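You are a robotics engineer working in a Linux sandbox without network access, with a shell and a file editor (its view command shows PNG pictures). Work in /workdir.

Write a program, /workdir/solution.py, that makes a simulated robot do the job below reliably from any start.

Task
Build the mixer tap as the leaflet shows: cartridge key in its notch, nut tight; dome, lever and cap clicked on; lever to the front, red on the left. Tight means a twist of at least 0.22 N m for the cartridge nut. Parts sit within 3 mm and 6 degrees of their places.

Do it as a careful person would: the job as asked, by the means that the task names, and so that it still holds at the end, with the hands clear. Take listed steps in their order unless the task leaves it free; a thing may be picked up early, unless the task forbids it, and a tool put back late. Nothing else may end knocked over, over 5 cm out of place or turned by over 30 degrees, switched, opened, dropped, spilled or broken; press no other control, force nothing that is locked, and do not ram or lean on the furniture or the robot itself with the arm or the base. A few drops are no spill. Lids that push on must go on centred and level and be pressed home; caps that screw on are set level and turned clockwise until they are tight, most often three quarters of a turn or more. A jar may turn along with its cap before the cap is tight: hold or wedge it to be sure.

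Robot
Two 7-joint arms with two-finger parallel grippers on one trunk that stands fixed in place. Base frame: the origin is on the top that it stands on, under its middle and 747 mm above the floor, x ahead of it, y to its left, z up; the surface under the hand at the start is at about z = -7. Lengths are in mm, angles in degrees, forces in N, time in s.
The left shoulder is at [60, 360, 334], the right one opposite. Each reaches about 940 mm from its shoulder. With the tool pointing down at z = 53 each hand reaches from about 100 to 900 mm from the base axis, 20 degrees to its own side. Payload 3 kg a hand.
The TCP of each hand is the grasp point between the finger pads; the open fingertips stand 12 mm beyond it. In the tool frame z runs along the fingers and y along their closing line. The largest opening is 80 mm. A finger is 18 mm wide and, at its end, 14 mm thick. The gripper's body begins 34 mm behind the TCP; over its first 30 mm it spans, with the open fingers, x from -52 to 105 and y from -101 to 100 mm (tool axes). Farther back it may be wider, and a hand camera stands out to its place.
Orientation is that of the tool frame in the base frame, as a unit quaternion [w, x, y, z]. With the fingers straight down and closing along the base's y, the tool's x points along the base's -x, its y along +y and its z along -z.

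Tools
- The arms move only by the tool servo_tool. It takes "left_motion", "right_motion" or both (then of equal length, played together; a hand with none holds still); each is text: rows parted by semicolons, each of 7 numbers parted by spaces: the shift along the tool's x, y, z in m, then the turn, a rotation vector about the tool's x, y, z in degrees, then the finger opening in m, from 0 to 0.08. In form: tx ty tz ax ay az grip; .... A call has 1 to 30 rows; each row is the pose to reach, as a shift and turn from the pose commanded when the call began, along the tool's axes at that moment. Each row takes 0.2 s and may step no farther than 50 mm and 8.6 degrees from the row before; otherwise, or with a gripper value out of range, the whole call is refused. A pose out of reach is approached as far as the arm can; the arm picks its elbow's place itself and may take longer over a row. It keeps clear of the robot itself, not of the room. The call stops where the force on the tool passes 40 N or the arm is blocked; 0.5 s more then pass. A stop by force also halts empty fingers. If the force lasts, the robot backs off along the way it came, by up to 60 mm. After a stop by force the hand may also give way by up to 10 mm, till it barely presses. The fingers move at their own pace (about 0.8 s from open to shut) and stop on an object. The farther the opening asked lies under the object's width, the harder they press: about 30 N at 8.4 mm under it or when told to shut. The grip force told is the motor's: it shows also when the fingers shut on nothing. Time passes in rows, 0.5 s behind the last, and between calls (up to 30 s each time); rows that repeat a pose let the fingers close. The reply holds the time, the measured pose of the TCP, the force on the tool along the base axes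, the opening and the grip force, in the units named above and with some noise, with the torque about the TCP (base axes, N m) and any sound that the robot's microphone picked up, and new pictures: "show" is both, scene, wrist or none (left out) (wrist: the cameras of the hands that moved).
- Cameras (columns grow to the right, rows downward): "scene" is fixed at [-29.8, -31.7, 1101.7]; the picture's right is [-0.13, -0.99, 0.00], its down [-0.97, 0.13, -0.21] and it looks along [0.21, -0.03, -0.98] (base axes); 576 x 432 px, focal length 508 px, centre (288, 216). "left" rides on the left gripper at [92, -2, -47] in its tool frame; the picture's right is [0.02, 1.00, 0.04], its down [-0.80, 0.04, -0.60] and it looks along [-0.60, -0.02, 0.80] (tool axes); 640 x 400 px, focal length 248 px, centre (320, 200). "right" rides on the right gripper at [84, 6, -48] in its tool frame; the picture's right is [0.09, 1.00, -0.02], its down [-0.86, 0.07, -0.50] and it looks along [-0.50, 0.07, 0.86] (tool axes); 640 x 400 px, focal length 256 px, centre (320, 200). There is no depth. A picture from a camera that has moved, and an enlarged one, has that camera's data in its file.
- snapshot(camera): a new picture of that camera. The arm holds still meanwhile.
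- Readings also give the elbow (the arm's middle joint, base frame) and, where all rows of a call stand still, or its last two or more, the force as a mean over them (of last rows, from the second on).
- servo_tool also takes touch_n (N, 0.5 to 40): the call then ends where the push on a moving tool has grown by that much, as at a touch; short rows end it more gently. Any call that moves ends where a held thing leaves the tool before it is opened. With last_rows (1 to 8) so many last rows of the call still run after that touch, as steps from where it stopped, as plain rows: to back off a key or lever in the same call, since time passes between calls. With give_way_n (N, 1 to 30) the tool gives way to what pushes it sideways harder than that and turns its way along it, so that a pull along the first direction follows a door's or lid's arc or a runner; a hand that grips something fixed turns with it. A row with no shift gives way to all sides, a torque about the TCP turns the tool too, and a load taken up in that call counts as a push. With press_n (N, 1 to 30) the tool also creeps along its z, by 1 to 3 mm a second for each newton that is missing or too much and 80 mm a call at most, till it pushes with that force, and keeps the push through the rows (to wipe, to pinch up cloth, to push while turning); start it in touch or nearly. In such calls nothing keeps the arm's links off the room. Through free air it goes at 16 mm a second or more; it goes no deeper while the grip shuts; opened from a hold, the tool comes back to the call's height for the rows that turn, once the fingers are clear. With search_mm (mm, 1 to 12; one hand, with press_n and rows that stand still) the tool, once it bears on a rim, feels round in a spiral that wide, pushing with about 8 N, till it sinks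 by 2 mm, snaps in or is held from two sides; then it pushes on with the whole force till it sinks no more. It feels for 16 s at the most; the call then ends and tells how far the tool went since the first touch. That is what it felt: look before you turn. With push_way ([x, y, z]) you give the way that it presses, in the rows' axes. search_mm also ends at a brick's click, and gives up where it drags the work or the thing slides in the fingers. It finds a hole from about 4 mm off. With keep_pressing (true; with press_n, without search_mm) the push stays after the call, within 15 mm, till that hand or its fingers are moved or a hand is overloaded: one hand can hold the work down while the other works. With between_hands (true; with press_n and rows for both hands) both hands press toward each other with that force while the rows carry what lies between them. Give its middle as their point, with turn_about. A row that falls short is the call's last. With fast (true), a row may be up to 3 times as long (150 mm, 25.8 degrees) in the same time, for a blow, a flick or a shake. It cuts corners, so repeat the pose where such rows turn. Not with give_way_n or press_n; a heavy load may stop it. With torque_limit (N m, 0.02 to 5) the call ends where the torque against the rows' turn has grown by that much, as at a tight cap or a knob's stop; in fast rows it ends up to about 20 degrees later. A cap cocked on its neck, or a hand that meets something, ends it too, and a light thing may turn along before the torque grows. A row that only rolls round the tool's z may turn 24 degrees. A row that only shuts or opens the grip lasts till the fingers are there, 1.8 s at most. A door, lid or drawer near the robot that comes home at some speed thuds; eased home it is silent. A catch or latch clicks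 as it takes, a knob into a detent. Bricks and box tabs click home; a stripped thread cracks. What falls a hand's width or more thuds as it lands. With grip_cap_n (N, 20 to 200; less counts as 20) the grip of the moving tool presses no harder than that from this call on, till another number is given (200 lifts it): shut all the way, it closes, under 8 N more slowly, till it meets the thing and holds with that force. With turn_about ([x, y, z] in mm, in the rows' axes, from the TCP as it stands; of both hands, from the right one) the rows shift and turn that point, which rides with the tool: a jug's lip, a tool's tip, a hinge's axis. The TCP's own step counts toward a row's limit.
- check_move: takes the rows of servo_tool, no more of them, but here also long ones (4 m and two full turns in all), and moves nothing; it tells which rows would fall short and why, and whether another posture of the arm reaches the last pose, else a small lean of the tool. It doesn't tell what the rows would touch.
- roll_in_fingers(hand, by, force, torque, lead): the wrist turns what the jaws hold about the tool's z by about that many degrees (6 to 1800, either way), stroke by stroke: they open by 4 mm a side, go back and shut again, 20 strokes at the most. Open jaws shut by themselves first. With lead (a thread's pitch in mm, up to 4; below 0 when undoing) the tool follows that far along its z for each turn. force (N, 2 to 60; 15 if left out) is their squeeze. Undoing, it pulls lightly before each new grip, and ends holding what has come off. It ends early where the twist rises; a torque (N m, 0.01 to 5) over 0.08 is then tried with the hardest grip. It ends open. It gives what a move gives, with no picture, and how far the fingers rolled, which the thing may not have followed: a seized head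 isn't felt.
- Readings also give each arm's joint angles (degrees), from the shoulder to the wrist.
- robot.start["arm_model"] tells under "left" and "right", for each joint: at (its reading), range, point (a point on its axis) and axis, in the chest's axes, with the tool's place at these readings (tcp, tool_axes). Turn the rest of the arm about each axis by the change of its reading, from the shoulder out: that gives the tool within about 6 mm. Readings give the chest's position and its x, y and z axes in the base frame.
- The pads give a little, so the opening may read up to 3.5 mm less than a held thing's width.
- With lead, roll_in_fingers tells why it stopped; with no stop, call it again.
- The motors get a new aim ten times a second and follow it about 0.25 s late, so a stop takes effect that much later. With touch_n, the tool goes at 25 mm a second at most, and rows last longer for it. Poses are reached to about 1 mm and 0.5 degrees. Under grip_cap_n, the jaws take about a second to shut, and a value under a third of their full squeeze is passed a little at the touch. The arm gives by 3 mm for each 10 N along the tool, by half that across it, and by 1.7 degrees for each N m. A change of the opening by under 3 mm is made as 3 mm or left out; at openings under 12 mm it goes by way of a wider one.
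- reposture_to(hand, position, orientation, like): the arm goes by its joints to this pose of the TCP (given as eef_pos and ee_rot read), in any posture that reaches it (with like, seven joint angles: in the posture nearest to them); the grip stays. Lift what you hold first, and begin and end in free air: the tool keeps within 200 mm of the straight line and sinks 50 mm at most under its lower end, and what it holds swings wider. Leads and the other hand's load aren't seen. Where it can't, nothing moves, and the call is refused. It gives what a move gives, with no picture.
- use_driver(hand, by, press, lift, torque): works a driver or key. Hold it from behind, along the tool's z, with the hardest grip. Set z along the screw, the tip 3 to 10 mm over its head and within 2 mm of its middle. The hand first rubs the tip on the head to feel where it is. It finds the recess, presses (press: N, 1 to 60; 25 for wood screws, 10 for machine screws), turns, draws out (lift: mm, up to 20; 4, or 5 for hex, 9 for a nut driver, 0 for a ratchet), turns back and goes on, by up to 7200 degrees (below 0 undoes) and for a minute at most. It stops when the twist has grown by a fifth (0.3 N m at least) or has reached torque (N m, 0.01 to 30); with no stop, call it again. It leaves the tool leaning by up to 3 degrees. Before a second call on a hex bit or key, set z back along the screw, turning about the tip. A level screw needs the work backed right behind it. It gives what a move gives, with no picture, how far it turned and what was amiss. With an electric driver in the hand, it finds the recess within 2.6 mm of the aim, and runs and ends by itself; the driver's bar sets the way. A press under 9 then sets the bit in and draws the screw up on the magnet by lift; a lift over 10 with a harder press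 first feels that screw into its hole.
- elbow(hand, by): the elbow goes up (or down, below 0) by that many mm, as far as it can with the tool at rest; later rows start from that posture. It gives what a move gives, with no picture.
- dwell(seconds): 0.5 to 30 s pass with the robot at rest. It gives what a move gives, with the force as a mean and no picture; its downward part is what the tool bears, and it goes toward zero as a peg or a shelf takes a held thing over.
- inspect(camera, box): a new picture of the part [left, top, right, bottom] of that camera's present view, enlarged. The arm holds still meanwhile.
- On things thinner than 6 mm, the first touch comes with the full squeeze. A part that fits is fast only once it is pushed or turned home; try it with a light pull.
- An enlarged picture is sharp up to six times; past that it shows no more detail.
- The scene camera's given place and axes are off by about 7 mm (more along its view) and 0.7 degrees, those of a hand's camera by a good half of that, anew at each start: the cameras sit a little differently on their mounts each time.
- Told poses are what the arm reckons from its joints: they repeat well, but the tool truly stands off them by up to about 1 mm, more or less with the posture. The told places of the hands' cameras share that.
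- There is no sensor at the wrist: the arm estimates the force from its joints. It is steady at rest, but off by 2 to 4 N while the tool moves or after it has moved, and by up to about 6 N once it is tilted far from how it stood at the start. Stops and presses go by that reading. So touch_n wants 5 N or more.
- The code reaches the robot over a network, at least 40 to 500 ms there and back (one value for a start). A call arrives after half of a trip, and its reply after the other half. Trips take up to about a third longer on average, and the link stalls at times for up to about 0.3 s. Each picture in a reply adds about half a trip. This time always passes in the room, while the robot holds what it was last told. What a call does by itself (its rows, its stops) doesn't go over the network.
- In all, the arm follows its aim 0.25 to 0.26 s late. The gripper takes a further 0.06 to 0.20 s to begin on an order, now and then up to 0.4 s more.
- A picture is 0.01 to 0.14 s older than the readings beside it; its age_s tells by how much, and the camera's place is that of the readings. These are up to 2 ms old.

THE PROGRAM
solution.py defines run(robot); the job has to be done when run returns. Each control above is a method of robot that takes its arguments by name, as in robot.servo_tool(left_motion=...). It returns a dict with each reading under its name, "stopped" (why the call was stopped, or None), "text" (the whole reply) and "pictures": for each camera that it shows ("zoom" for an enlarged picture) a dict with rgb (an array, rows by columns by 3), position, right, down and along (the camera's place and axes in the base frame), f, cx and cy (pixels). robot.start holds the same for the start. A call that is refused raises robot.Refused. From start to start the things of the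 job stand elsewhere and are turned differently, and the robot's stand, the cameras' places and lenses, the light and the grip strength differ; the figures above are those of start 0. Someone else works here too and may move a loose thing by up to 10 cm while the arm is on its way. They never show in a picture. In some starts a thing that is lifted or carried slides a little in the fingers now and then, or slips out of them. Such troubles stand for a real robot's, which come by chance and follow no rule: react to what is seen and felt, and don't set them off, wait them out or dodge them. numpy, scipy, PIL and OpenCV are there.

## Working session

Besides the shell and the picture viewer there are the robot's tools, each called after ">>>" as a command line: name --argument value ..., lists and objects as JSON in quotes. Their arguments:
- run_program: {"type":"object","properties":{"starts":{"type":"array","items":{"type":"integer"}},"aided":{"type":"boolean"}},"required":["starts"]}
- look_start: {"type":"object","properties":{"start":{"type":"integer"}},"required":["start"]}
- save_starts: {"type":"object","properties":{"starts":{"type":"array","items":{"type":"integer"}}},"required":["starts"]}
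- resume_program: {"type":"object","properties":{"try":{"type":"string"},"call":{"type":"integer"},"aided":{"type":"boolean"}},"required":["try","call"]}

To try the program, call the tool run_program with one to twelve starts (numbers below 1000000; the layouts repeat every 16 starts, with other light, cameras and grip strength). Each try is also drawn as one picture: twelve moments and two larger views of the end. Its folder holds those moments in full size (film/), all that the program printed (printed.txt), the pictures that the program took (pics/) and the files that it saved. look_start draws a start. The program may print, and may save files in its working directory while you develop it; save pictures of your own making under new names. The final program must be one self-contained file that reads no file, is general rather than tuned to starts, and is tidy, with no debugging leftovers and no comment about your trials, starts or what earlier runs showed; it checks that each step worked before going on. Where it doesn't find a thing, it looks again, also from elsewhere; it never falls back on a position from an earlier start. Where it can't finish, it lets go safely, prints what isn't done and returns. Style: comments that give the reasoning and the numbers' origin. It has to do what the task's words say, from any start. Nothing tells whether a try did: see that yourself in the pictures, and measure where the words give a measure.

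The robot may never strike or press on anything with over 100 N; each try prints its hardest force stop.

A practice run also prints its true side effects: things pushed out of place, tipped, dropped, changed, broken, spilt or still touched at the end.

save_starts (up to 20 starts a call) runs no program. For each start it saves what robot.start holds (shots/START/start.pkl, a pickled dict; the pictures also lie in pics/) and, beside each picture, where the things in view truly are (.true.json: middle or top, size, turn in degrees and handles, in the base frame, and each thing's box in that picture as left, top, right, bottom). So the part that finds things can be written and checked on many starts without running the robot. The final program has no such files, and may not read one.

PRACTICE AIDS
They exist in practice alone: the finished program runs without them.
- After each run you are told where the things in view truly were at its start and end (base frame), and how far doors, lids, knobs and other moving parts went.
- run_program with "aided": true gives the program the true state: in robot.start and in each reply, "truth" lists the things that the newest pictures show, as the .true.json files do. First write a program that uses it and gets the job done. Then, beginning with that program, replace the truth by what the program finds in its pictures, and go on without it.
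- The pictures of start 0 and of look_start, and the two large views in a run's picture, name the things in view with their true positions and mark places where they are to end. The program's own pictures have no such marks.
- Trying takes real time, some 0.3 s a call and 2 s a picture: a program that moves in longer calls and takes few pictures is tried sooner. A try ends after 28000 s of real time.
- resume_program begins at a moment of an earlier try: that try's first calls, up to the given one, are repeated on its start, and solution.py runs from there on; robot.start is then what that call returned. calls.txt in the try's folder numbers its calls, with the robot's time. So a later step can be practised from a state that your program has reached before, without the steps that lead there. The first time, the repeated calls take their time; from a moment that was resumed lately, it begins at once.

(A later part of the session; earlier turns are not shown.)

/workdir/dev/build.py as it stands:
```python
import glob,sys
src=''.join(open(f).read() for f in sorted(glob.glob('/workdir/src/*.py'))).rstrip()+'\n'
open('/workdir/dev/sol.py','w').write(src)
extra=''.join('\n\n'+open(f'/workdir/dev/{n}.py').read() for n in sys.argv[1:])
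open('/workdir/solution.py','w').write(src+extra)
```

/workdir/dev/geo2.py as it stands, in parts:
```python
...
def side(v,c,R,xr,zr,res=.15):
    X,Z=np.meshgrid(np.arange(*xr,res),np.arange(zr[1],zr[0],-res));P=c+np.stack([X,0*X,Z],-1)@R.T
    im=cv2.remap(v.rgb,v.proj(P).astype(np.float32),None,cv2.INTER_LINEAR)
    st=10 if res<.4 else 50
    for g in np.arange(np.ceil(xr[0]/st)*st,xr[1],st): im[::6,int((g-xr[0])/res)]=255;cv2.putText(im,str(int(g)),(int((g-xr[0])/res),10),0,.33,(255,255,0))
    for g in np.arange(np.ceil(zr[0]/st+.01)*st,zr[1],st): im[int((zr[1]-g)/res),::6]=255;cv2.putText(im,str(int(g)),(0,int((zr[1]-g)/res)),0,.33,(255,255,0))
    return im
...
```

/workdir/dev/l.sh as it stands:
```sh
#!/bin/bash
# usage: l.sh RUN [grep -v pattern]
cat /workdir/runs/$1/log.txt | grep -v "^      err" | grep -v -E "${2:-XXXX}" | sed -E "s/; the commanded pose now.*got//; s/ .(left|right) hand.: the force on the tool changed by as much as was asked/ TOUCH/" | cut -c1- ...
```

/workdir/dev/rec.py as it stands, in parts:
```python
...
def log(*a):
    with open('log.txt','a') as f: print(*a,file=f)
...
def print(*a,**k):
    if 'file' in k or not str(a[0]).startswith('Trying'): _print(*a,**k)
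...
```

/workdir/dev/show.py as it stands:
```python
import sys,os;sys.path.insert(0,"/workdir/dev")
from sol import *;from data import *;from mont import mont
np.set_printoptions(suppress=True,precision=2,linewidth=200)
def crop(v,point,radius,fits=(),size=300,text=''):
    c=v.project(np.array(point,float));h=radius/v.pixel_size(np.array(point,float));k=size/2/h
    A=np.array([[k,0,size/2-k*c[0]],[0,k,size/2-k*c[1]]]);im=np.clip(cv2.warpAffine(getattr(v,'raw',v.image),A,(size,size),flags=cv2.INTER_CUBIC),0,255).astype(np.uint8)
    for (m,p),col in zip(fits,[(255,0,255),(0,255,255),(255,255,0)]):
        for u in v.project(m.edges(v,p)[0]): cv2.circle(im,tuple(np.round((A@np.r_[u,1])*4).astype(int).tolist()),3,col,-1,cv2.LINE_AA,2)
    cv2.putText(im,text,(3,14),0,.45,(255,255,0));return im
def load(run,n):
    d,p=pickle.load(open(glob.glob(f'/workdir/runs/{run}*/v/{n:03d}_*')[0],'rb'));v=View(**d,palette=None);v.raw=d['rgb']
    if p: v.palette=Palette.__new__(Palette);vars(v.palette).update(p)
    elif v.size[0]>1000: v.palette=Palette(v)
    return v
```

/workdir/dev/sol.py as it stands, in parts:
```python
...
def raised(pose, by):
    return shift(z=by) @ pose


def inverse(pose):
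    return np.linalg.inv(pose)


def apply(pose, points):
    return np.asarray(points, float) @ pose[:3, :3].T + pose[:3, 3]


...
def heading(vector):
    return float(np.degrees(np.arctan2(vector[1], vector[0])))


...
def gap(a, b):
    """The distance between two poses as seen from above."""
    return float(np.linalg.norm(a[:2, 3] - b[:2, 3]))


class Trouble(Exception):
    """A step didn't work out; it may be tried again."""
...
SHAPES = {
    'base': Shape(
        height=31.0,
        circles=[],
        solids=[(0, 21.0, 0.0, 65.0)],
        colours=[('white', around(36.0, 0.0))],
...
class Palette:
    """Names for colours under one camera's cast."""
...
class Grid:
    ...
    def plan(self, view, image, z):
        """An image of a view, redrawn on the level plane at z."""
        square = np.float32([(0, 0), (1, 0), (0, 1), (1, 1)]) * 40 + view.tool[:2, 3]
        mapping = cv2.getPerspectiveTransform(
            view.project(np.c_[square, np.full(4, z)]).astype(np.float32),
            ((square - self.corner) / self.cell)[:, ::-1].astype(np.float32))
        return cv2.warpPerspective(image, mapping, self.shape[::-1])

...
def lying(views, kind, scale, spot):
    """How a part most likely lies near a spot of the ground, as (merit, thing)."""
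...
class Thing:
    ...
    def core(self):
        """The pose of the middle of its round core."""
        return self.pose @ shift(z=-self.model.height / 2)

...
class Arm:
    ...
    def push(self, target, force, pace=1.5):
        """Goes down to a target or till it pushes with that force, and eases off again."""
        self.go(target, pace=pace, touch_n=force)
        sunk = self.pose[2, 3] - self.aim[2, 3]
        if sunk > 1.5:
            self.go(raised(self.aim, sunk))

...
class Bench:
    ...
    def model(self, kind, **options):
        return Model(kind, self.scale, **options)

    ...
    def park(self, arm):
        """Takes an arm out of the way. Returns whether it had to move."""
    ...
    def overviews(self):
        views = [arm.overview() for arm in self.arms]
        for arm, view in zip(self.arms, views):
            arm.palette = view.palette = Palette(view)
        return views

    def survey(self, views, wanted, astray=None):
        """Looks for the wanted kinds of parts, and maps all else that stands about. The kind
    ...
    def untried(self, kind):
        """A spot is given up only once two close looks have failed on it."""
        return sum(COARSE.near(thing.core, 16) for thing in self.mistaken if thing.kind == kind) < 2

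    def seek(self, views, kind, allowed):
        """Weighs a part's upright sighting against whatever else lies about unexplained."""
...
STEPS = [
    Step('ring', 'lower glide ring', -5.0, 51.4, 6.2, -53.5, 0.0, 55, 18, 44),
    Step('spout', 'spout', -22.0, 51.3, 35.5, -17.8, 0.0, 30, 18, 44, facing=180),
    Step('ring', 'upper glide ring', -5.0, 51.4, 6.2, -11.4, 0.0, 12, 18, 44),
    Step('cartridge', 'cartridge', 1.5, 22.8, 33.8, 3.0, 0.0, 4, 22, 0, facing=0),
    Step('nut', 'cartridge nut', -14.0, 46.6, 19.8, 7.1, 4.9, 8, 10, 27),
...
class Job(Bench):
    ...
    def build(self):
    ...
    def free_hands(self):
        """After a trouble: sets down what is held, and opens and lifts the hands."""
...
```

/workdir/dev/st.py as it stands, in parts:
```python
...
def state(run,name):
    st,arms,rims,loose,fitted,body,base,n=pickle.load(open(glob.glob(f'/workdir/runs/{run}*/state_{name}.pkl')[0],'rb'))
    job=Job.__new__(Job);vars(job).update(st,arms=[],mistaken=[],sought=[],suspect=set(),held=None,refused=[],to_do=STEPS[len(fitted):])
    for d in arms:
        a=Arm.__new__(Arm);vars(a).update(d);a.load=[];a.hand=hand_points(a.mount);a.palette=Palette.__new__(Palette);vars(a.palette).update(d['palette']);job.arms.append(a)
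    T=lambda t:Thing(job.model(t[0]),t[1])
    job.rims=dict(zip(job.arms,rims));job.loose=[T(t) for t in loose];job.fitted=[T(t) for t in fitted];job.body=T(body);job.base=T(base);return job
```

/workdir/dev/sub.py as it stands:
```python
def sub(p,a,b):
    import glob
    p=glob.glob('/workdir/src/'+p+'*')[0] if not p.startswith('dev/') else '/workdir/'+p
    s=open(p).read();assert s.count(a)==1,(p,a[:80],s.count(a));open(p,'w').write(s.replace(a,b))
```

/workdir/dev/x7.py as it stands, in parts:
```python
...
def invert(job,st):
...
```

```bash
cd /workdir && cat src/5_arm.py
```

```text
# --------------------------------------------------------------------------------------------
# The arms
# --------------------------------------------------------------------------------------------

DOWN = turn(y=180)  # fingers down, with the camera on the robot's side of them
WIDE = 80.0         # the largest opening
NARROW = 14.0       # an opening at which the fingers hide little from a distant view
STICTION = np.diag([0.6] * 3 + [0.2] * 3) ** 2  # the variance of a hand's pose about its aim
OUT_OF_REACH = 'out of reach'


def hand_yaw(pose):
    """How far the closing line of the fingers is turned from that of DOWN."""
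    return heading(pose[:3, 1]) - 90.0


def blend(a, b, part):
    return placed(a @ turn(*part * rotation_vector(inverse(a) @ b)),
                  a[:3, 3] + part * (b[:3, 3] - a[:3, 3]))


def apart(a, b):
    """How different two poses are; a degree counts as a millimetre."""
    step = inverse(a) @ b
    return float(np.linalg.norm([*step[:3, 3], *rotation_vector(step)]))


def told_camera(picture):
    camera = shift(*picture['position'])
    camera[:3, :3] = Rotation.from_matrix(
        np.c_[picture['right'], picture['down'], picture['along']]).as_matrix()
    return camera


def rows_text(start, poses, opening):
    rows, last = [], np.zeros(3)
    for pose in poses:
        step = inverse(start) @ pose
        vector = rotation_vector(step)
        # Past half a turn the vector has to grow on, or the wrist would go round the other way.
        last = min(vector, vector - 360 * unit(vector), key=lambda v: np.linalg.norm(v - last))
        rows.append(' '.join(f'{value:.5f}' for value in (*step[:3, 3] / 1000, *last, opening / 1000)))
    return ';'.join(rows)


class Arm:
    """One arm with its gripper and its camera."""

    def __init__(self, robot, side):
        self.robot, self.side = robot, side
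        self.sign = 1 if side == 'left' else -1
        self.shoulder = np.add(robot.start['chest position'],
                               robot.start['arm_model'][side]['point'][1])
        self.opening = WIDE
        self.palette = None
        self.clicked = False  # whether a catch was heard to take, and not to let go again
        self.load = []  # points on the underside of what it carries, in the tool frame
        self.read(robot.start)
        self.aim, self.doubt = self.pose, 0.1 * STICTION
        picture = robot.start['pictures'][side]
        self.focal, self.frame = picture['f'], np.array(picture['rgb'].shape[1::-1])
        self.mount = self.told_mount = inverse(self.pose) @ told_camera(picture)
        self.hand = hand_points(self.mount)

    def read(self, reply):
        self.reply = reply
        w, *xyz = reply[self.side + '_ee_rot']
        self.pose = shift(*reply[self.side + '_eef_pos'])
        self.pose[:3, :3] = Rotation.from_quat([*xyz, w]).as_matrix()
        self.width = reply[self.side + '_gripper_width']
        self.force = np.array(reply[self.side + '_wrist_force'])
        self.joints = np.array(reply[self.side + '_joint angles'])
        for sound in re.findall('snap|pop', str(reply.get('heard'))):
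            self.clicked = sound == 'snap'

    def servo(self, poses, **options):
        """Plays poses as rows. Returns why they were not all played, or None."""
        options[self.side + '_motion'] = rows_text(self.aim, poses, self.opening)
        self.read(self.robot.servo_tool(**options))
        stopped = self.reply['stopped']
        if 'out of reach' in self.reply['text']:
            self.forget_aim()
            return stopped or (OUT_OF_REACH if apart(self.pose, poses[-1]) > 3 else None)
        if not stopped:
            self.track_aim(poses[-1])
        elif "row's line" in stopped:  # a touch, after which the hand may give way a little
            passed = [blend(a, b, part) for a, b in zip([self.aim, *poses], poses)
                      for part in np.linspace(0, 1, 21)]
            self.aim = min(passed, key=lambda pose: apart(pose, self.pose))
            self.doubt += STICTION
        if apart(self.aim, self.pose) > 15 or (stopped and "row's line" not in stopped):
            self.forget_aim()
        return stopped

    # Rows count from the pose commanded, which the readings don't tell. It is tracked row by
    # row, and a Kalman filter wears down what doubt a stop has left about it.

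    def forget_aim(self):
        self.aim, self.doubt = self.pose, 4 * STICTION

    def track_aim(self, aim):
        carry = np.eye(6)
        carry[:3, 3:] = np.radians(np.cross(np.eye(3), (aim - self.aim)[:3, 3])).T
        self.aim, self.doubt = aim, carry @ self.doubt @ carry.T

    def correct_aim(self):
        """In free air the hand comes as near to its aim as its joints' friction allows."""
        off = np.r_[(self.pose - self.aim)[:3, 3], rotation_vector(self.pose @ inverse(self.aim))]
        self.doubt += np.diag(np.maximum(off ** 2 - 5 * STICTION.diagonal(), 0))
        gain = self.doubt @ np.linalg.inv(self.doubt + STICTION)
        step = gain @ off
        self.aim = placed(turn(*step[3:]) @ self.aim, self.aim[:3, 3] + step[:3])
        self.doubt -= gain @ self.doubt

    def go(self, *targets, pace=40.0, back_out=True, **options):
        """Moves through the targets in straight lines, by `pace` mm a row. Returns why it
        stopped early, or None."""
        poses = []
        for a, b in zip((self.aim, *targets), targets):
            step = inverse(a) @ b
            count = int(max(np.linalg.norm(step[:3, 3]) / pace,
                            np.linalg.norm(rotation_vector(step)) / 8.3)) + 1
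            poses += [blend(a, b, (k + 1) / count) for k in range(count)]
        most = 30 if pace < 10 else 20  # rows to a call; 20 long ones make under half a turn
        start, rows = self.aim, list(np.array_split(poses, -(-len(poses) // most))[0])
        stopped = self.servo(rows, **options)
        if stopped == OUT_OF_REACH and back_out:  # the way in is the one sure way out
            self.go(*rows[-2::-1], start, pace=pace, back_out=False)
        if stopped or len(rows) == len(poses):
            return stopped
        return self.go(*poses[len(rows):], pace=pace, back_out=back_out, **options)

    def move(self, *targets, **options):
        """Like `go`, for moves that should meet nothing."""
        far = apart(self.aim, targets[-1]) > 3
        stopped = self.go(*targets, **options)
        if stopped:
            raise Trouble(f'the {self.side} hand was held up ({stopped.split(";")[0]})')
        if far:
            self.correct_aim()

    def push(self, target, force, pace=1.5):
        """Goes down to a target or till it pushes with that force, and eases off again."""
        self.go(target, pace=pace, touch_n=force)
        sunk = self.pose[2, 3] - self.aim[2, 3]
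        if sunk > 1.5:
            self.go(raised(self.aim, sunk))

    def set_opening(self, opening):
        self.opening = float(np.clip(opening, 0, WIDE))
        self.servo([self.aim] * 3)

    def roll(self, by, **options):
        """Turns what lies between the fingers, with the hardest squeeze: under a lighter one
        the pads slide round unnoticed. Returns whether the twist stopped it."""
        self.read(self.robot.roll_in_fingers(hand=self.side, by=by, force=30, **options))
        self.opening = min(self.width, WIDE)
        self.forget_aim()
        stopped = self.reply['stopped'] or ''
        if 'force' in stopped and 'twist' not in stopped:
            raise Trouble(f'the {self.side} hand was held up while it turned')
        return 'twist' in stopped

    def take_posture(self, pose, like):
        *xyz, w = Rotation.from_matrix(pose[:3, :3]).as_quat().tolist()
        self.read(self.robot.reposture_to(hand=self.side, position=pose[:3, 3].tolist(),
                                          orientation=[w, *xyz], like=list(map(float, like))))
        self.aim, self.doubt = pose, STICTION.copy()
        self.correct_aim()

    def centre_elbow(self):
        """The first and third joints share every swing, so the third creeps off. That changes
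        the arm's small errors, and near 90 degrees it jerks or flips over. So the joint is
        brought back; low down, by steps so small that the hand strays by a few mm only."""
        allowed, most = 30, 40 if self.aim[2, 3] > 300 else 18
        while allowed < abs(crept := self.joints[2]) < 90:
            step = np.clip(crept, -most, most)
            with contextlib.suppress(self.robot.Refused):
                self.take_posture(self.aim, self.joints + (step, 0, -step, 0, 0, 0, 0))
            allowed = 12 if abs(self.joints[2]) < abs(crept) - 2 else np.inf

    @property
    def flipped(self):
        return self.joints[5] < 0 and abs(self.joints[4]) > 90

    def untangle(self):
        """A cramped arm or a flipped wrist can't follow rows far; it is sorted out higher up."""
        self.go(raised(self.aim, 150), back_out=False)
        foot, bearing = shift(*self.shoulder[:2]), self.bearing(self.pose[:3, 3])
        upright = foot @ turn(z=bearing) @ shift(np.clip(gap(foot, self.pose), 250, 450), 0, 400)
        self.take_posture(upright @ DOWN, [-self.sign * bearing, -29, 0, 137, 0, 71, 0])

    def bearing(self, point):
        return heading(point - self.shoulder)

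    def twist(self, pose):
        """The angle of the last joint at a pose, counted from the middle of its range."""
        return wrap(self.sign * (hand_yaw(pose) - self.bearing(apply(pose, (0, 0, -207)))) + 45)

    def posture(self, pose):
        """How far the wrist is from the shoulder, and how far it is bent with the elbow on top.
        From the arm's model: the wrist's centre lies 207 mm behind the TCP and 88 mm toward the
        shoulder; upper arm and forearm span 327 and 393 mm, the latter 12 degrees off its axis."""
        way, along = apply(pose, (0, 0, -207)) - self.shoulder, pose[:3, 2]
        out = unit(way * (1, 1, 0))
        way -= 88 * unit(out - (out @ along) * along)
        stretch = np.linalg.norm(way)
        corner = np.arccos(min((393 ** 2 + stretch ** 2 - 327 ** 2) / (2 * 393 * stretch), 1))
        forearm = np.degrees(np.arcsin(way[2] / stretch) - corner) - 12
        return stretch, forearm - heading((along @ out, along[2]))

    def strain(self, pose):
        """0 for an easy pose, 1 where a joint's range ends unless the elbow swings aside."""
        stretch, bend = self.posture(pose)
        return max(0, (abs(self.twist(pose)) - 125) / 32, (5 - bend) / 30,
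                   (270 - stretch) / 62, (stretch - 660) / 55)

    def arc(self, a, b, turning=(0.0, 1.0), front=420.0, spacing=1.0):
        """Poses that swing round the shoulder from a to b, but not needlessly far ahead, where
        the leaflet stands. The wrist turns the way it can, during the given part of the swing."""
        ends = np.array([(np.linalg.norm((pose[:3, 3] - self.shoulder)[:2]),
                          self.bearing(pose[:3, 3]), pose[2, 3]) for pose in (a, b)])
        swing = ends[1, 1] - ends[0, 1]
        rough = self.sign * (self.twist(b) - self.twist(a))
        twist = rough + wrap(hand_yaw(b) - hand_yaw(a) - swing - rough)
        count = max((abs(swing) + abs(twist) / np.ptp(turning)) / 8, gap(a, b) / 24)
        poses = []
        for part in np.linspace(0, 1, int(count / spacing) + 2):
            radius, bearing, z = ends[0] + part * (ends[1] - ends[0])
            position = apply(turn(z=bearing), (radius, 0, 0)) + (*self.shoulder[:2], z)
            limits = [end[0, 3] - gap(end, shift(*position)) for end in (a, b)]
            position[0] = min(position[0], max(front, *limits))
            turned = ramp(part, *turning)
            poses.append(placed(turn(z=part * swing + turned * twist)
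                                @ blend(a, turn(z=-swing - twist) @ b, turned), position))
        return poses

    def reaches(self, poses):
        """Whether the arm says that it can follow these poses from where it is."""
        rows = {self.side + '_motion': rows_text(self.aim, poses, self.opening)}
        try:
            return 'fall short' not in self.robot.check_move(**rows)['text']
        except self.robot.Refused:
            return False

    def view_of(self, picture, rgb=None, factor=1):
        self.pose = told_camera(picture) @ inverse(self.told_mount)
        return View(picture['rgb'] if rgb is None else rgb, factor * picture['f'],
                    (factor * picture['cx'], factor * picture['cy']),
                    self.pose @ self.mount, self.pose, self.width, self.palette)

    def enlarge(self, corner, size):
        box = [int(round(value)) for value in (*corner, *(corner + size))]
        return self.robot.inspect(camera=self.side, box=box)['pictures']['zoom']

    def look(self, point, radius):
        """An enlarged view of a ball round a point."""
        local = apply(inverse(self.pose @ self.mount), point)
        distance = np.linalg.norm(local)
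        part = np.clip(2 * radius * self.focal * distance / local[2] ** 2 / self.frame[1], 0.2, 1)
        size = self.frame * round(part * 40) / 40  # whole pixels, in the frame's own proportions
        middle = self.frame / 2 + self.focal * local[:2] / local[2]
        return self.view_of(self.enlarge(np.clip(middle - size / 2, 0, self.frame - size).round(), size))

    def overview(self):
        """The whole view at twice the resolution, from four enlarged quarters. Each has an
        exposure of its own, so its brightness is matched to that of the plain picture."""
        plain = self.robot.snapshot(camera=self.side)['pictures'][self.side]
        rgb = cv2.resize(plain['rgb'], None, fx=2, fy=2).astype(np.float32)
        width, height = self.frame
        for u, v in itertools.product((0, width), (0, height)):
            quarter = rgb[v:v + height, u:u + width]
            sharp = self.enlarge(np.array([u, v]) / 2, self.frame / 2)['rgb']
            quarter[:] = sharp * np.median(quarter[..., 1] / np.maximum(sharp[..., 1], 1))
        return self.view_of(plain, rgb, 2)

    def calibrate(self):
        """The camera's told place is several mm off. The pads show where it truly is against
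        the grasp point, which is all that matters for gripping and fitting."""
        views, self.mount = [], self.told_mount
        for opening, sides in ((WIDE, [-1, 1]), (NARROW, [0])):
            self.set_opening(opening)
            for side in sides:
                view = self.look(apply(self.pose, (0, 45 * side, 2)), 21)
                views.append(view.moved(inverse(view.tool)))
        pads, share = match(views, Pads, [np.eye(4)], (12, 10, 15), (20, 20, 20, 2, 2, 2), step=1.2)
        if share < 0.7:
            raise Trouble(f'the {self.side} camera does not show the finger pads')
        self.mount = inverse(pads) @ self.mount
        self.hand = hand_points(self.mount)
```

```bash
cd /workdir && cat > /tmp/e.py <<'EOF'
from sub import sub
sub('7',"""        arm.push(raised(end, -6), 8, pace=2.5)
        lowest = apply(arm.pose @ inverse(now.grip), plan.thing.model.hull)[:, 2].min()
        if lowest > self.table + 15:
""","""        width = arm.width
        arm.push(raised(end, -6), 8, pace=2.5)
        if arm.width < width - 4:
            raise Trouble(f'the {plan.step.name} slipped')
        lowest = apply(arm.pose @ inverse(now.grip), plan.thing.model.hull)[:, 2].min()
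        if lowest > self.table + 15:
""")
sub('6',"""            taken = any(gap(thing.pose, other.pose) < 0.8 * (thing.model.radius + other.model.radius)
                        for other in self.loose)
""","""            share = 0.4 if merit > 0.7 else 0.8  # a part that has slipped may lie on another
            taken = any(gap(thing.pose, other.pose) < share * (thing.model.radius + other.model.radius)
                        for other in self.loose)
""")
sub('6',"""        if astray and SHAPES[astray].rests:
            self.seek(views, astray, allowed & self.untried(astray))
""","""        if next_kind in wanted or [thing.kind for thing in self.mistaken].count(next_kind) > 1:
            self.suspect.add(next_kind)
        if next_kind in self.suspect and SHAPES[next_kind].rests:
            self.seek(views, next_kind, allowed & self.untried(next_kind))
""")
sub('6',"""    def survey(self, views, wanted, astray=None):
        \"\"\"Looks for the wanted kinds of parts, and maps all else that stands about. The kind
        that has gone astray is also looked for upside down and on its side.\"\"\"
""","""    def survey(self, views, wanted, next_kind=None):
        \"\"\"Looks for the wanted kinds of parts, and maps all else that stands about. If the one
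        needed next may have fallen over, it is also looked for upside down and on its side.\"\"\"
""")
sub('6',"""        self.suspect.add(kind)
        sighted =""","""        sighted =""")
EOF
dev/py /tmp/e.py && python3 dev/build.py rec guard && cat dev/st.py && ls runs/056_start173/v | sed -n 15,45p | tr '\n' ' '
```

```text
import sys;sys.path.insert(0,'/workdir/dev')
from show import *
def state(run,name):
    st,arms,rims,loose,fitted,body,base,n=pickle.load(open(glob.glob(f'/workdir/runs/{run}*/state_{name}.pkl')[0],'rb'))
    job=Job.__new__(Job);vars(job).update(st,arms=[],mistaken=[],sought=[],suspect=set(),held=None,refused=[],to_do=STEPS[len(fitted):])
    for d in arms:
        a=Arm.__new__(Arm);vars(a).update(d);a.load=[];a.hand=hand_points(a.mount);a.palette=Palette.__new__(Palette);vars(a.palette).update(d['palette']);job.arms.append(a)
    T=lambda t:Thing(job.model(t[0]),t[1])
    job.rims=dict(zip(job.arms,rims));job.loose=[T(t) for t in loose];job.fitted=[T(t) for t in fitted];job.body=T(body);job.base=T(base);return job
015_right_approach.pkl 016_left_overviews.pkl 017_right_overviews.pkl 018_left_approach.pkl 019_left_check_hold.pkl 020_left_gauge.pkl 021_left_overviews.pkl 022_right_overviews.pkl 023_right_approach.pkl 024_right_check_hold.pkl 025_left_overviews.pkl 026_right_overviews.pkl 027_left_overviews.pkl 028_right_overviews.pkl 029_left_overviews.pkl 030_right_overviews.pkl 031_left_overviews.pkl 032_right_overviews.pkl 033_left_overviews.pkl 034_right_overviews.pkl 035_left_overviews.pkl 036_right_overviews.pkl 037_left_overviews.pkl 038_right_overviews.pkl 039_left_overviews.pkl 040_right_overviews.pkl 041_left_overviews.pkl 042_right_overviews.pkl 043_right_approach.pkl 044_left_overviews.pkl 045_right_overviews.pkl 
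```

```bash
cd /workdir && cat > dev/t_sv.py <<'EOF'
from st import *
import multiprocessing as mp,re,os
def one(a):
    run,ns,state_name=a
    job=state(run,state_name);old=job.loose
    views=[load(run,n) for n in ns]
    for v in views: v.palette=Palette(v)
    wanted=[s.kind for s in job.to_do]
    job.survey(views,wanted)
    out=[]
    for t in old:
        m=[u for u in job.loose if u.kind==t.kind and gap(u.pose,t.pose)<8]
        if not m: out.append('miss '+t.kind)
    for u in job.loose:
        if not [t for t in old if u.kind==t.kind and gap(u.pose,t.pose)<8]: out.append('new %s %s'%(u.kind,u.pose[:3,3].round()))
    return run,len(job.loose),out
jobs=[('056_start173',(21,22),'1'),('056_start173',(27,28),'1'),('056_start173',(29,30),'1')]
for d in sorted(glob.glob('/workdir/runs/04[013]_start*')):
    run=os.path.basename(d)
    ns=[int(os.path.basename(f)[:3]) for f in sorted(glob.glob(d+'/v/*overviews.pkl'))[:2]]
    if ns and os.path.exists(d+'/state_0.pkl'): jobs.append((run,ns,'0'))
with mp.Pool(2) as p:
    for r in p.imap(one,jobs): print(*r)
EOF
time dev/py dev/t_sv.py
```

```text
056_start173 8 ['miss nut', 'new nut [243.  80.  11.]', 'new stop [269. 243.  17.]']
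056_start173 8 ['new stop [270. 244.  24.]']
056_start173 8 ['new stop [269. 243.  17.]']
040_start128 9 []
040_start130 9 []
040_start131 9 []
040_start133 9 []
040_start134 9 []
040_start138 9 []
040_start139 9 []
040_start143 9 []
041_start144 9 []
041_start147 9 []
041_start151 9 []
041_start154 9 []
041_start155 9 []
041_start159 9 []
043_start160 9 []
043_start161 9 []
043_start162 9 []
043_start163 9 []
043_start164 9 []
043_start165 9 []
043_start166 9 []
043_start167 9 []
043_start168 9 []
043_start169 9 []
043_start170 9 []
043_start171 9 []
real	3m15.335s
user	6m11.123s
sys	0m4.267s
```

```bash
cd /workdir && cat dev/x7.py dev/x6.py; cat > /tmp/t.py <<'EOF'
from st import *
for run,n,xy in (('055_start17',52,(250,-2)),('055_start21',47,(369,401))):
    job=state(run,'o1') if False else None
    st=pickle.load(open(glob.glob(f'/workdir/runs/{run}*/state_o1.pkl')[0],'rb'))[0]
    v=load(run,n)
    for dx in (0,6):
        m,t=lying([v],'spout',st['scale'],np.array([xy[0]+dx,xy[1]-dx,st['table']]))
        print(run,round(m,2),t.roll,t.pose[:3,3].round(1),round(heading(t.pose[:3,0])))
EOF
dev/py /tmp/t.py; grep -h "LOCATE spout\|LYING spout \[\(52\|47\)\]" runs/055_start17/log.txt runs/055_start21/log.txt | cut -c1-170
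```

```text
def only(job,tolls):
    old=Job.grips_for
    job.grips_for=lambda *a,**k:((0,g) for t,g in old(job,*a,**k) if t in tolls)
def topple(job,st):
    only(job,(55,))
    try: job.take(st,[t for t in job.loose if t.kind==st.kind])
    finally: del job.grips_for
    p=job.held;arm=p.arm;fake=replace(p,grip=raised(p.grip@turn(y=-72),8))
    over,end=job.easiest(job.resting_places(fake),'table').poses
    job.travel(arm,raised(over,40));arm.push(placed(end,(*end[:2,3],job.table+(20 if st.kind=='cartridge' else 13))),6,pace=3)
    job.let_go(job.loose);p.thing.roll=90
def sideways(job,st):
    thing=[t for t in job.loose if t.kind==st.kind][0];A,B=job.arms[::1 if thing.pose[1,3]>0 else -1];m=thing.model
    shown=shift(*MEETING)@turn(-90*A.sign)@turn(z=180);roll=90 if shown[2,1]>0 else -90
    lie=Thing(job.model(st.kind,fallen=True),shown,roll);side=replace(st,**SIDE_GRIPS[st.kind]);w=job.scale*side.width
    g=[gg for t,gs in job.grips_for(side,lie,finger_points(w+PLAY)) if t==45 for gg in gs.values() if gg[0,2]<0][0]
    tree=cKDTree(np.vstack([apply(g@shift(z=-z),np.vstack([B.hand,finger_points(w+9)])) for z in(0,30,60)]))
    flat=shift(*MEETING)@turn(-90*A.sign)@shift(z=140)@DOWN
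    ok=functools.cache(lambda key:tree.query(apply(np.array(key).reshape(4,4),A.hand),distance_upper_bound=25)[0].min()>14)
    job.plans=lambda *a,**k:[p for p in Job.plans(job,*a,**k) if p.arm is A and p.goal is None and not p.step.by_limb and lean(p.grip@DOWN)<15 and abs(rotation_vector(inverse(flat)@shown@p.grip)[2])<135 and ok(tuple(p.grip.ravel()))]
    try: job.take(st,[thing])
    finally: del job.plans
    p=job.held;home=shift(*MEETING)@shift(y=260*A.sign)@DOWN
    job.travel(A,home);A.move(flat,shown@shift(z=140)@p.grip,pace=10);B.opening=w+PLAY
    job.travel(B,shown@g@shift(z=-60));A.move(shown@p.grip,pace=5,touch_n=8)
    plan=Plan(0,B,[],side,lie,g,None);job.close_in(plan,-40*(shown@g)[:3,2]);A.load=[];job.hold(plan)
    A.set_opening(A.width+9);A.move(shown@shift(z=140)@p.grip,home,pace=10);job.set_down()
def invert(job,st):
    only(job,(0,15))
    try: job.take(st,[t for t in job.loose if t.kind==st.kind])
    finally: del job.grips_for
    p=job.held;giver=p.arm;m=p.thing.model;flip=shift(z=-m.height)@turn(180);real=p.grip
    if p.step.by_limb: raise Trouble('limb')
    job.held=replace(p,thing=Thing(m,p.thing.pose@flip,180),grip=inverse(flip)@real)
    def take_over(step,arm):
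        thing=Thing(job.model(st.kind,fallen=True),giver.pose@inverse(real),180);foot=replace(st,**FOOT_GRIPS[st.kind])
        tree=cKDTree(np.vstack([apply(real,np.vstack([giver.hand,finger_points(giver.width),finger_points(giver.width+9)])),m.hull[len(m.rims):]]))
        fingers=finger_points(job.scale*st.width+PLAY);gs=[g for t,g in job.grips_for(foot,Thing(m,flip,180),fingers) if t==0][0]
        roll=lambda g:abs(rotation_vector(inverse(arm.aim)@thing.pose@g)[2])
        g=min((g for g in gs.values() if roll(g)<130),key=lambda g:.02*roll(g)-min(tree.query(apply(g,fingers))[0].min(),12))
        arm.move(thing.pose@shift(z=-140)@g,pace=10);arm.move(thing.pose@shift(z=-60)@g,pace=5,touch_n=8)
        plan=Plan(0,arm,[],foot,thing,g,None);job.close_in(plan,-40*thing.pose[:3,2]);giver.load=[];job.hold(plan)
    job.take_over=take_over
    try: job.hand_over(st)
    finally:
        del job.take_over
        if job.held.arm is giver: job.held=p
    job.set_down()
def run(robot):
    job=Job(robot);job.prepare();dump(job,'p');odd=int(abs(robot.start['left_eef_pos'][0])*10)%2;print('odd',odd)
    for f,k in ([(sideways,7),(topple,8),(topple,3),(invert,1)] if odd else [(sideways,7),(topple,8),(sideways,1),(invert,7)]):
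        try: job.find(STEPS[k]);f(job,STEPS[k]);t=job.loose[-1];log('MADE',f.__name__,k,t.roll,t.core[:3,3].round())
        except job.troubles as e: job.free_hands();job.stale=True;continue
        def one(st):
            job.take(st,job.find(st))
            for _ in range(4):
                if job.held.goal is None: job.take(st,[job.set_down()])
            job.set_down()
        dump(job,'o%d'%k)
        try: job.stale=True;job.persist(one,STEPS[k],tries=3);print('done',k,end=' ')
        except job.troubles as t: print('TROUBLE',t)
    for a in job.arms: job.park(a)
def run(robot):
    name,k,todo,which=open('/workdir/dev/case.txt').read().split()
    job=undump(robot,name,k);job.stale=True
    job.to_do=[STEPS[int(c)] for c in todo]
    job.free_hands()
    def one(st): job.take(st,job.find(st));job.set_down()
    for c in which:
        try: job.stale=True;job.persist(one,STEPS[int(c)],tries=2);print('done',c)
        except job.troubles as t: print('TROUBLE',t)
    for a in job.arms: job.park(a)
055_start17 0.59 180 [246.   -0.6   2.1] 180
055_start17 0.59 180 [246.   -0.6   2.1] 180
055_start21 0.47 180 [366.4 401.   -1.7] 179
055_start21 0.47 180 [366.4 401.   -1.7] 179
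LOCATE spout v48 [201.7 -106.4 34.9|y-44.9 l7.2] -> [200.5 -103.6 35.7|y-46.2 l13.1] 0.78 True
LYING spout [52] [250.  -2.] {0: 0.62, 90: 0.08, -90: 0.07, 180: 0.59}
LOCATE spout v52 [247.2 -2.0 4.3|y1.0 l10.2] -> [251.9 -0.6 35.7|y-178.3 l10.5] 0.81 True
LOCATE spout v43 [329.8 173.2 41.6|y37.7 l13.7] -> [330.4 172.3 41.9|y36.3 l16.7] 0.8 True
LYING spout [47] [369. 401.] {0: 0.49, 90: 0.07, -90: 0.08, 180: 0.47}
LOCATE spout v47 [365.9 400.7 -0.8|y-1.7 l10.2] -> [372.8 400.8 32.9|y177.9 l10.6] 0.8 True
```

```bash
cd /workdir && cat > dev/x8.py <<'EOF'
_prepare=Job.prepare
def prepare(job):
    _prepare(job)
    try: invert(job,STEPS[1]);t=job.loose[-1];log('MADE',t.roll,t.core[:3,3].round());print('made',t.roll)
    except job.troubles as e: job.free_hands();print('not made',e)
    job.stale=True
Job.prepare=prepare
EOF
python3 dev/build.py rec x7 x8 guard
```

```text
(no output)
```

>>> run_program --starts '[17,21,25,28]' --aided true

```text
start 17: the program ran to its end; ended at 1168 s after 594 calls; force stops 0; side effects: none; picture: runs/057_start17/film.png
truly, at the start (base frame, mm): glide ring middle [209.0, 197.0, 17.0], turned 118.0 degrees; swivel spout middle [233.0, -141.0, 19.0], turned 42.0 degrees; glide ring middle [257.0, 147.0, 17.0], turned 146.0 degrees; mixer cartridge middle [477.0, -407.0, 27.0], turned -20.0 degrees; heat stop ring middle [308.0, 96.0, 18.0], turned 13.0 degrees; cartridge nut middle [381.0, -442.0, 5.0], turned -75.0 degrees; dome cover middle [440.0, -151.0, 10.0], turned -160.0 degrees; mixer lever middle [475.0, -337.0, 13.0], turned -122.0 degrees; red and blue index cap middle [291.0, -222.0, 3.0], turned 74.0 degrees; leaflet middle [642.0, -59.0, 129.0], turned -77.0 degrees; tap grease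 carton middle [553.0, 464.0, 16.0], turned -68.0 degrees; tap parts board middle [289.0, 177.0, 12.0], turned -45.0 degrees
truly, at the end (base frame, mm): glide ring middle [209.0, 197.0, 17.0], turned 118.0 degrees; swivel spout middle [237.0, -102.0, 15.0], turned 110.0 degrees; glide ring middle [257.0, 147.0, 17.0], turned 146.0 degrees; mixer cartridge middle [411.0, 320.0, 27.0], turned -90.0 degrees; heat stop ring middle [308.0, 96.0, 18.0], turned 13.0 degrees; cartridge nut middle [381.0, -442.0, 5.0], turned -75.0 degrees; dome cover middle [440.0, -151.0, 10.0], turned -160.0 degrees; mixer lever middle [475.0, -337.0, 13.0], turned -122.0 degrees
not made the left hand was held up (stopped in row 6 (left hand): the held thing left the tool)
odd 1
done 8 done 3

start 21: the program ran to its end; ended at 1389 s after 734 calls; force stops 1, the hardest at 45 N; side effects: none; picture: runs/057_start21/film.png
truly, at the start (base frame, mm): glide ring middle [249.0, 262.0, 13.0], turned 73.0 degrees; swivel spout middle [369.0, 203.0, 21.0], turned 127.0 degrees; glide ring middle [242.0, 192.0, 13.0], turned 82.0 degrees; mixer cartridge middle [524.0, -239.0, 25.0], turned 79.0 degrees; heat stop ring middle [237.0, 117.0, 14.0], turned 86.0 degrees; cartridge nut middle [216.0, -193.0, 2.0], turned 78.0 degrees; dome cover middle [257.0, -375.0, 7.0], turned 96.0 degrees; mixer lever middle [441.0, -6.0, 10.0], turned -81.0 degrees; red and blue index cap middle [482.0, -129.0, -1.0], turned 64.0 degrees; leaflet middle [617.0, 25.0, 126.0], turned -83.0 degrees; pipe clips carton middle [731.0, -581.0, 28.0], turned -38.0 degrees; tap grease carton middle [595.0, 450.0, 13.0], turned -90.0 degrees
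truly, at the end (base frame, mm): glide ring middle [249.0, 262.0, 13.0], turned 73.0 degrees; swivel spout middle [406.0, -500.0, 16.0], turned -12.0 degrees; glide ring middle [242.0, 192.0, 13.0], turned 82.0 degrees; mixer cartridge middle [300.0, -271.0, 12.0], turned 135.0 degrees; heat stop ring middle [237.0, 117.0, 14.0], turned 86.0 degrees; cartridge nut middle [216.0, -193.0, 2.0], turned 78.0 degrees; dome cover middle [257.0, -375.0, 7.0], turned 96.0 degrees; mixer lever middle [459.0, -321.0, 10.0], turned 2.0 degrees; red and blue index cap middle [482.0, -129.0, -1.0], turned 64.0 degrees
made 180
odd 1
TROUBLE no hand gets at the lever
TROUBLE the cartridge is not where it was seen

start 25: the program ran to its end; ended at 889 s after 573 calls; force stops 1, the hardest at 43 N; side effects: none; picture: runs/057_start25/film.png
truly, at the start (base frame, mm): glide ring middle [311.0, 337.0, 17.0], turned -74.0 degrees; swivel spout middle [405.0, 185.0, 24.0], turned -34.0 degrees; glide ring middle [311.0, 271.0, 17.0], turned -110.0 degrees; mixer cartridge middle [235.0, 119.0, 28.0], turned 119.0 degrees; heat stop ring middle [311.0, 208.0, 18.0], turned -77.0 degrees; cartridge nut middle [339.0, -212.0, 5.0], turned 29.0 degrees; dome cover middle [150.0, 51.0, 10.0], turned 44.0 degrees; mixer lever middle [256.0, -197.0, 13.0], turned -167.0 degrees; red and blue index cap middle [157.0, -239.0, 3.0], turned 32.0 degrees; leaflet middle [602.0, -3.0, 129.0], turned -97.0 degrees; tap grease carton middle [697.0, 441.0, 15.0], turned -161.0 degrees; tap parts board middle [355.0, 271.0, 12.0], turned -90.0 degrees
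truly, at the end (base frame, mm): glide ring middle [311.0, 337.0, 17.0], turned -74.0 degrees; swivel spout middle [460.0, 136.0, 19.0], turned -14.0 degrees; glide ring middle [311.0, 271.0, 17.0], turned -110.0 degrees; mixer cartridge middle [397.0, -120.0, 12.0], turned 90.0 degrees; heat stop ring middle [311.0, 208.0, 18.0], turned -77.0 degrees; cartridge nut middle [339.0, -212.0, 5.0], turned 29.0 degrees; dome cover middle [150.0, 51.0, 10.0], turned 44.0 degrees; mixer lever middle [256.0, -197.0, 13.0], turned -167.0 degrees; red and blue index cap middle [387.0, 44.0, 5.0], turned -6.0 degrees
made 180
odd 1
TROUBLE no hand gets at the red and blue cap
done 3

start 28: the program ran to its end; ended at 469 s after 233 calls; force stops 6, the hardest at 63 N; side effects: none; picture: runs/057_start28/film.png
truly, at the start (base frame, mm): glide ring middle [115.0, 211.0, 16.0], turned -103.0 degrees; swivel spout middle [418.0, 136.0, 17.0], turned 33.0 degrees; glide ring middle [109.0, 140.0, 16.0], turned -85.0 degrees; mixer cartridge middle [286.0, -213.0, 25.0], turned -70.0 degrees; heat stop ring middle [99.0, 72.0, 17.0], turned -95.0 degrees; cartridge nut middle [442.0, -260.0, 4.0], turned -63.0 degrees; dome cover middle [132.0, -229.0, 8.0], turned -61.0 degrees; mixer lever middle [190.0, -55.0, 11.0], turned 84.0 degrees; red and blue index cap middle [263.0, -173.0, 1.0], turned 65.0 degrees; leaflet middle [610.0, 64.0, 128.0], turned -86.0 degrees; pipe clips carton middle [683.0, -500.0, 28.0], turned -29.0 degrees
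truly, at the end (base frame, mm): glide ring middle [115.0, 211.0, 16.0], turned -103.0 degrees; swivel spout middle [334.0, 316.0, 13.0], turned 45.0 degrees; glide ring middle [109.0, 140.0, 16.0], turned -85.0 degrees; mixer cartridge middle [286.0, -213.0, 25.0], turned -70.0 degrees; heat stop ring middle [99.0, 72.0, 17.0], turned -95.0 degrees; cartridge nut middle [442.0, -260.0, 4.0], turned -63.0 degrees; dome cover middle [132.0, -229.0, 8.0], turned -61.0 degrees; mixer lever middle [333.0, -104.0, 9.0], turned 149.0 degrees; red and blue index cap middle [263.0, -173.0, 1.0], turned 65.0 degrees
made 180
odd 0
```

```bash
cd /workdir && cat >> dev/x8.py <<'EOF'
def run(robot):
    job=Job(robot)
    try: job.build();print('built')
    except job.troubles as t: print('Giving up',t,len(job.to_do))
    for a in job.arms: job.park(a)
EOF
for s in 21 25; do echo == $s; W=135 dev/l.sh 057_start$s "^ #|   view|LOWER|HOLD|^TAP|STATE" | grep -v "FIND.*l[0-9.]*\] $" | awk '!/^LYING/ || /0\.[3-9]/' | tail -n 48; done
```

```text
== 21
LOCATE spout v15 [329.8 173.4 45.9|y34.7 l17.5] -> [330.6 172.2 42.2|y38.7 l16.9] 0.82 True
PLAN right 0 [328.3 171.1 33.9|y37.7 l7.4] rel [0.0 0.0 -8.7|y0.0 l10.0] 
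OVER left 0 rel [0.0 0.0 -25.3|y135.0 l0.0] giver [0.3 -0.0 -27.2|y-179.9 l10.1] [0.82]
SETDOWN spout [447.0 439.6 -2.3|y0.0 l10.0]
MADE 180 [450. 440.  15.]
LOCATE lever v19 [475.5 -0.6 20.9|y-170.7 l0.0] -> [472.9 -1.5 21.0|y-171.0 l0.7] 0.66 True
PLAN right 87 [473.0 -1.5 11.3|y24.3 l0.7] rel [0.0 0.0 -9.7|y-164.7 l0.0] ASIDE
OVER left 0 rel [61.2 -4.3 -0.7|y90.0 l83.6] giver [-0.6 0.2 -9.3|y-164.7 l0.1] [0.65, 0.65]
REFUSED table 2
SETDOWN lever [490.1 -333.1 15.4|y-89.4 l90.0]
MADE sideways 7 -90 [ 490. -320.   15.]
TROUBLE no hand gets at the lever
LOCATE lever v25 [261.4 -740.9 38.9|y178.2 l0.0] -> [261.4 -740.9 38.9|y178.2 l0.0] 0.2 LOST
TROUBLE the lever is not where it was seen
TROUBLE no hand gets at the lever
TROUBLE no hand gets at the red and blue cap
LOCATE cartridge v34 [526.7 -240.3 27.5|y167.6 l0.0] -> [525.5 -239.5 27.8|y168.9 l0.1] 0.87 True
PLAN left 109 [525.5 -239.5 42.6|y159.3 l50.1] rel [0.0 0.0 14.8|y-9.6 l50.0] ASIDE
MADE topple 3 90 [ 345. -337.    6.]
LYING cartridge [35, 36] [ 348. -335.] 0:0.11 0:0.26 90:0.37 90:0.52
  FIND cartridge [359.1 -327.8 11.7|y125.9 l87.9] 90
REFUSED cartridge 1
LYING cartridge [37] [ 346. -338.] 0:0.15 90:0.77
LOCATE cartridge v37 [359.1 -327.8 11.7|y125.9 l87.9] -> [358.4 -327.8 10.9|y125.4 l90.0] 0 True
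PLAN left 63 [340.7 -340.3 11.0|y-144.6 l0.8] rel [-0.0 0.2 -21.7|y90.0 l90.0] ASIDE
TROUBLE something lies where the cartridge was to go
SETDOWN cartridge [433.7 39.8 10.0|y-90.1 l89.8]
LYING cartridge [41, 42] [445.  40.] 0:0.23 0:0.23 90:0.60 90:0.61
  FIND cartridge [436.3 37.6 11.4|y146.9 l89.2] 90
LYING cartridge [43] [453.  37.] 0:0.10 90:0.68
LOCATE cartridge v43 [436.3 37.6 11.4|y146.9 l89.2] -> [433.6 38.7 10.9|y27.6 l89.9] 0 True
PLAN left 60 [455.3 38.7 11.1|y-0.2 l0.3] rel [-0.0 0.2 -21.7|y90.0 l90.0] ASIDE
TROUBLE something lies where the cartridge was to go
SETDOWN cartridge [301.9 -268.7 10.0|y-0.0 l89.8]
LYING cartridge [46, 47] [ 295. -278.] 0:0.00 0:0.30 90:0.05 90:0.47
LYING cartridge [47] [ 495. -318.] 0:0.34 90:0.22
LYING cartridge [46] [340. 448.] 0:0.40 90:0.03
LOCATE cartridge v48 [331.2 435.8 27.5|y-115.2 l6.1] -> [331.2 435.8 27.5|y-115.2 l6.1] 0.31 LOST
TROUBLE the cartridge is not where it was seen
LYING spout [51] [448. 437.] 0:0.39 90:0.07 -90:0.15 180:0.61
  FIND spout [445.5 438.9 0.2|y2.1 l10.2] 180
LYING spout [53] [449. 439.] 0:0.43 90:0.11 -90:0.12 180:0.63
LOCATE spout v53 [445.5 438.9 0.2|y2.1 l10.2] -> [445.5 439.5 -1.2|y0.6 l10.7] 0 True
PLAN left 0 [450.4 439.7 24.7|y0.6 l20.7] rel [0.0 0.0 -26.4|y0.0 l10.0] ASIDE
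OVER right -60 rel [0.0 0.0 -8.7|y-135.0 l10.0] giver [1.3 -0.3 -27.9|y-0.7 l10.7] [0.71, 0.84]
TROUBLE the right hand was held up (stopped in row 12 (right hand): the force on the tool passed its limit at 45 N (the readings are fr
SETDOWN spout [410.4 -444.1 34.3|y-90.2 l12.8]
== 25
  FIND cap [485.8 -321.8 5.6|y12.1 l84.2] 90
LYING cap [24] [ 484. -316.] 0:0.38 90:0.72 180:0.44
LOCATE cap v24 [485.8 -321.8 5.6|y12.1 l84.2] -> [481.9 -307.9 5.6|y-163.3 l89.4] 0 True
PLAN right 55 [486.6 -323.8 11.8|y-73.3 l20.6] rel [-0.0 6.4 -16.5|y90.0 l70.0] ASIDE
TROUBLE the right hand was held up (stopped in row 5 (right hand): the held thing left the tool)
LYING cap [26] [ 465. -452.] 0:0.37 90:0.45 180:0.45
LYING cap [25, 26] [352. -60.] 0:0.17 0:0.12 90:0.52 90:0.33 180:0.21 180:0.20
LYING cap [25, 26] [290. 108.] 0:0.12 0:0.13 90:0.20 90:0.41 180:0.23 180:0.15
LYING cap [25, 26] [390.  45.] 0:0.33 0:0.41 90:0.51 90:0.73 180:0.48 180:0.68
LYING cap [26] [ 446. -435.] 0:0.36 90:0.62 180:0.43
  FIND cap [388.5 49.4 5.6|y172.7 l84.8] 90
TROUBLE no hand gets at the red and blue cap
LYING cap [28] [ 465. -465.] 0:0.18 90:0.41 180:0.16
LYING cap [27, 28] [ 402. -415.] 0:0.14 0:0.13 90:0.33 90:0.63 180:0.28 180:0.32
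LYING cap [27, 28] [315. 232.] 0:0.12 0:0.12 90:0.67 90:0.47 180:0.31 180:0.18
LYING cap [28] [392.  45.] 0:0.16 90:0.55 180:0.25
  FIND cap [325.3 243.4 13.6|y-154.9 l83.2] 90
TROUBLE no hand gets at the red and blue cap
LOCATE cartridge v31 [236.8 119.1 30.0|y-151.1 l0.0] -> [236.0 118.7 30.7|y-151.2 l0.5] 0.86 True
PLAN right 60 [236.0 118.6 45.5|y52.8 l49.5] rel [0.0 0.0 14.8|y-155.9 l50.0] ASIDE
MADE topple 3 90 [ 437. -131.   19.]
LYING cartridge [32, 33] [ 432. -132.] 0:0.07 0:0.27 90:0.46 90:0.46
  FIND cartridge [420.7 -129.4 14.6|y-111.1 l88.8] 90
LYING cartridge [34] [ 436. -135.] 0:0.17 90:0.80
LOCATE cartridge v34 [420.7 -129.4 14.6|y-111.1 l88.8] -> [419.9 -128.1 13.5|y128.2 l89.9] 0 True
PLAN right 76 [439.8 -135.9 14.9|y-21.4 l10.1] rel [-0.0 1.4 -21.4|y90.0 l80.0] ASIDE
SETDOWN cartridge [394.6 -119.7 12.9|y-90.1 l90.0]
LYING cartridge [36] [ 411. -120.] 0:0.08 90:0.80
LOCATE cartridge v36 [394.6 -119.7 12.9|y-90.1 l90.0] -> [393.8 -120.6 13.7|y178.6 l89.9] 0 True
PLAN right 60 [415.2 -120.6 14.1|y-0.1 l2.4] rel [-0.0 0.3 -21.4|y90.0 l90.0] ASIDE
SETDOWN cartridge [394.4 -119.7 13.0|y-90.0 l89.9]
LYING cartridge [38] [ 411. -120.] 0:0.12 90:0.82
LOCATE cartridge v38 [394.4 -119.7 13.0|y-90.0 l89.9] -> [394.4 -119.2 13.8|y5.7 l89.8] 0 True
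PLAN right 60 [415.7 -119.2 14.2|y0.0 l1.8] rel [-0.0 0.3 -21.4|y90.0 l90.0] ASIDE
SETDOWN cartridge [394.2 -119.6 13.0|y160.7 l89.9]
LYING cartridge [40] [ 411. -120.] 0:0.12 90:0.77
LOCATE cartridge v40 [394.2 -119.6 13.0|y160.7 l89.9] -> [394.1 -118.8 13.8|y16.9 l89.8] 0 True
PLAN right 60 [415.5 -118.8 14.2|y-0.1 l0.6] rel [-0.0 0.3 -21.4|y90.0 l90.0] ASIDE
SETDOWN cartridge [394.2 -119.9 13.1|y-90.1 l89.8]
LYING cartridge [42] [ 411. -120.] 0:0.12 90:0.77
LOCATE cartridge v42 [394.2 -119.9 13.1|y-90.1 l89.8] -> [393.8 -119.5 13.8|y21.7 l89.9] 0 True
PLAN right 60 [415.2 -119.6 14.2|y-0.2 l0.3] rel [-0.0 0.3 -21.4|y90.0 l90.0] ASIDE
SETDOWN cartridge [394.7 -120.0 12.9|y54.8 l89.9]
LYING spout [44] [ 370. -359.] 0:0.16 0:0.26 90:0.07 -90:0.05 180:0.66
LOCATE spout v44 [368.8 -357.9 36.0|y-44.2 l1.7] -> [372.2 -361.2 1.6|y135.0 l10.3] 0.81 True
PLAN right 25 [369.0 -357.8 27.3|y-45.0 l0.4] rel [0.0 0.0 -26.1|y-180.0 l10.0] ASIDE
OVER left -60 rel [0.0 0.0 -8.3|y45.0 l10.0] giver [-0.5 0.4 -27.3|y-179.1 l9.8] [0.71, 0.86]
TROUBLE the left hand was held up (stopped in row 7 (right hand): the force on the tool passed its limit at 43 N (the readings are from
```

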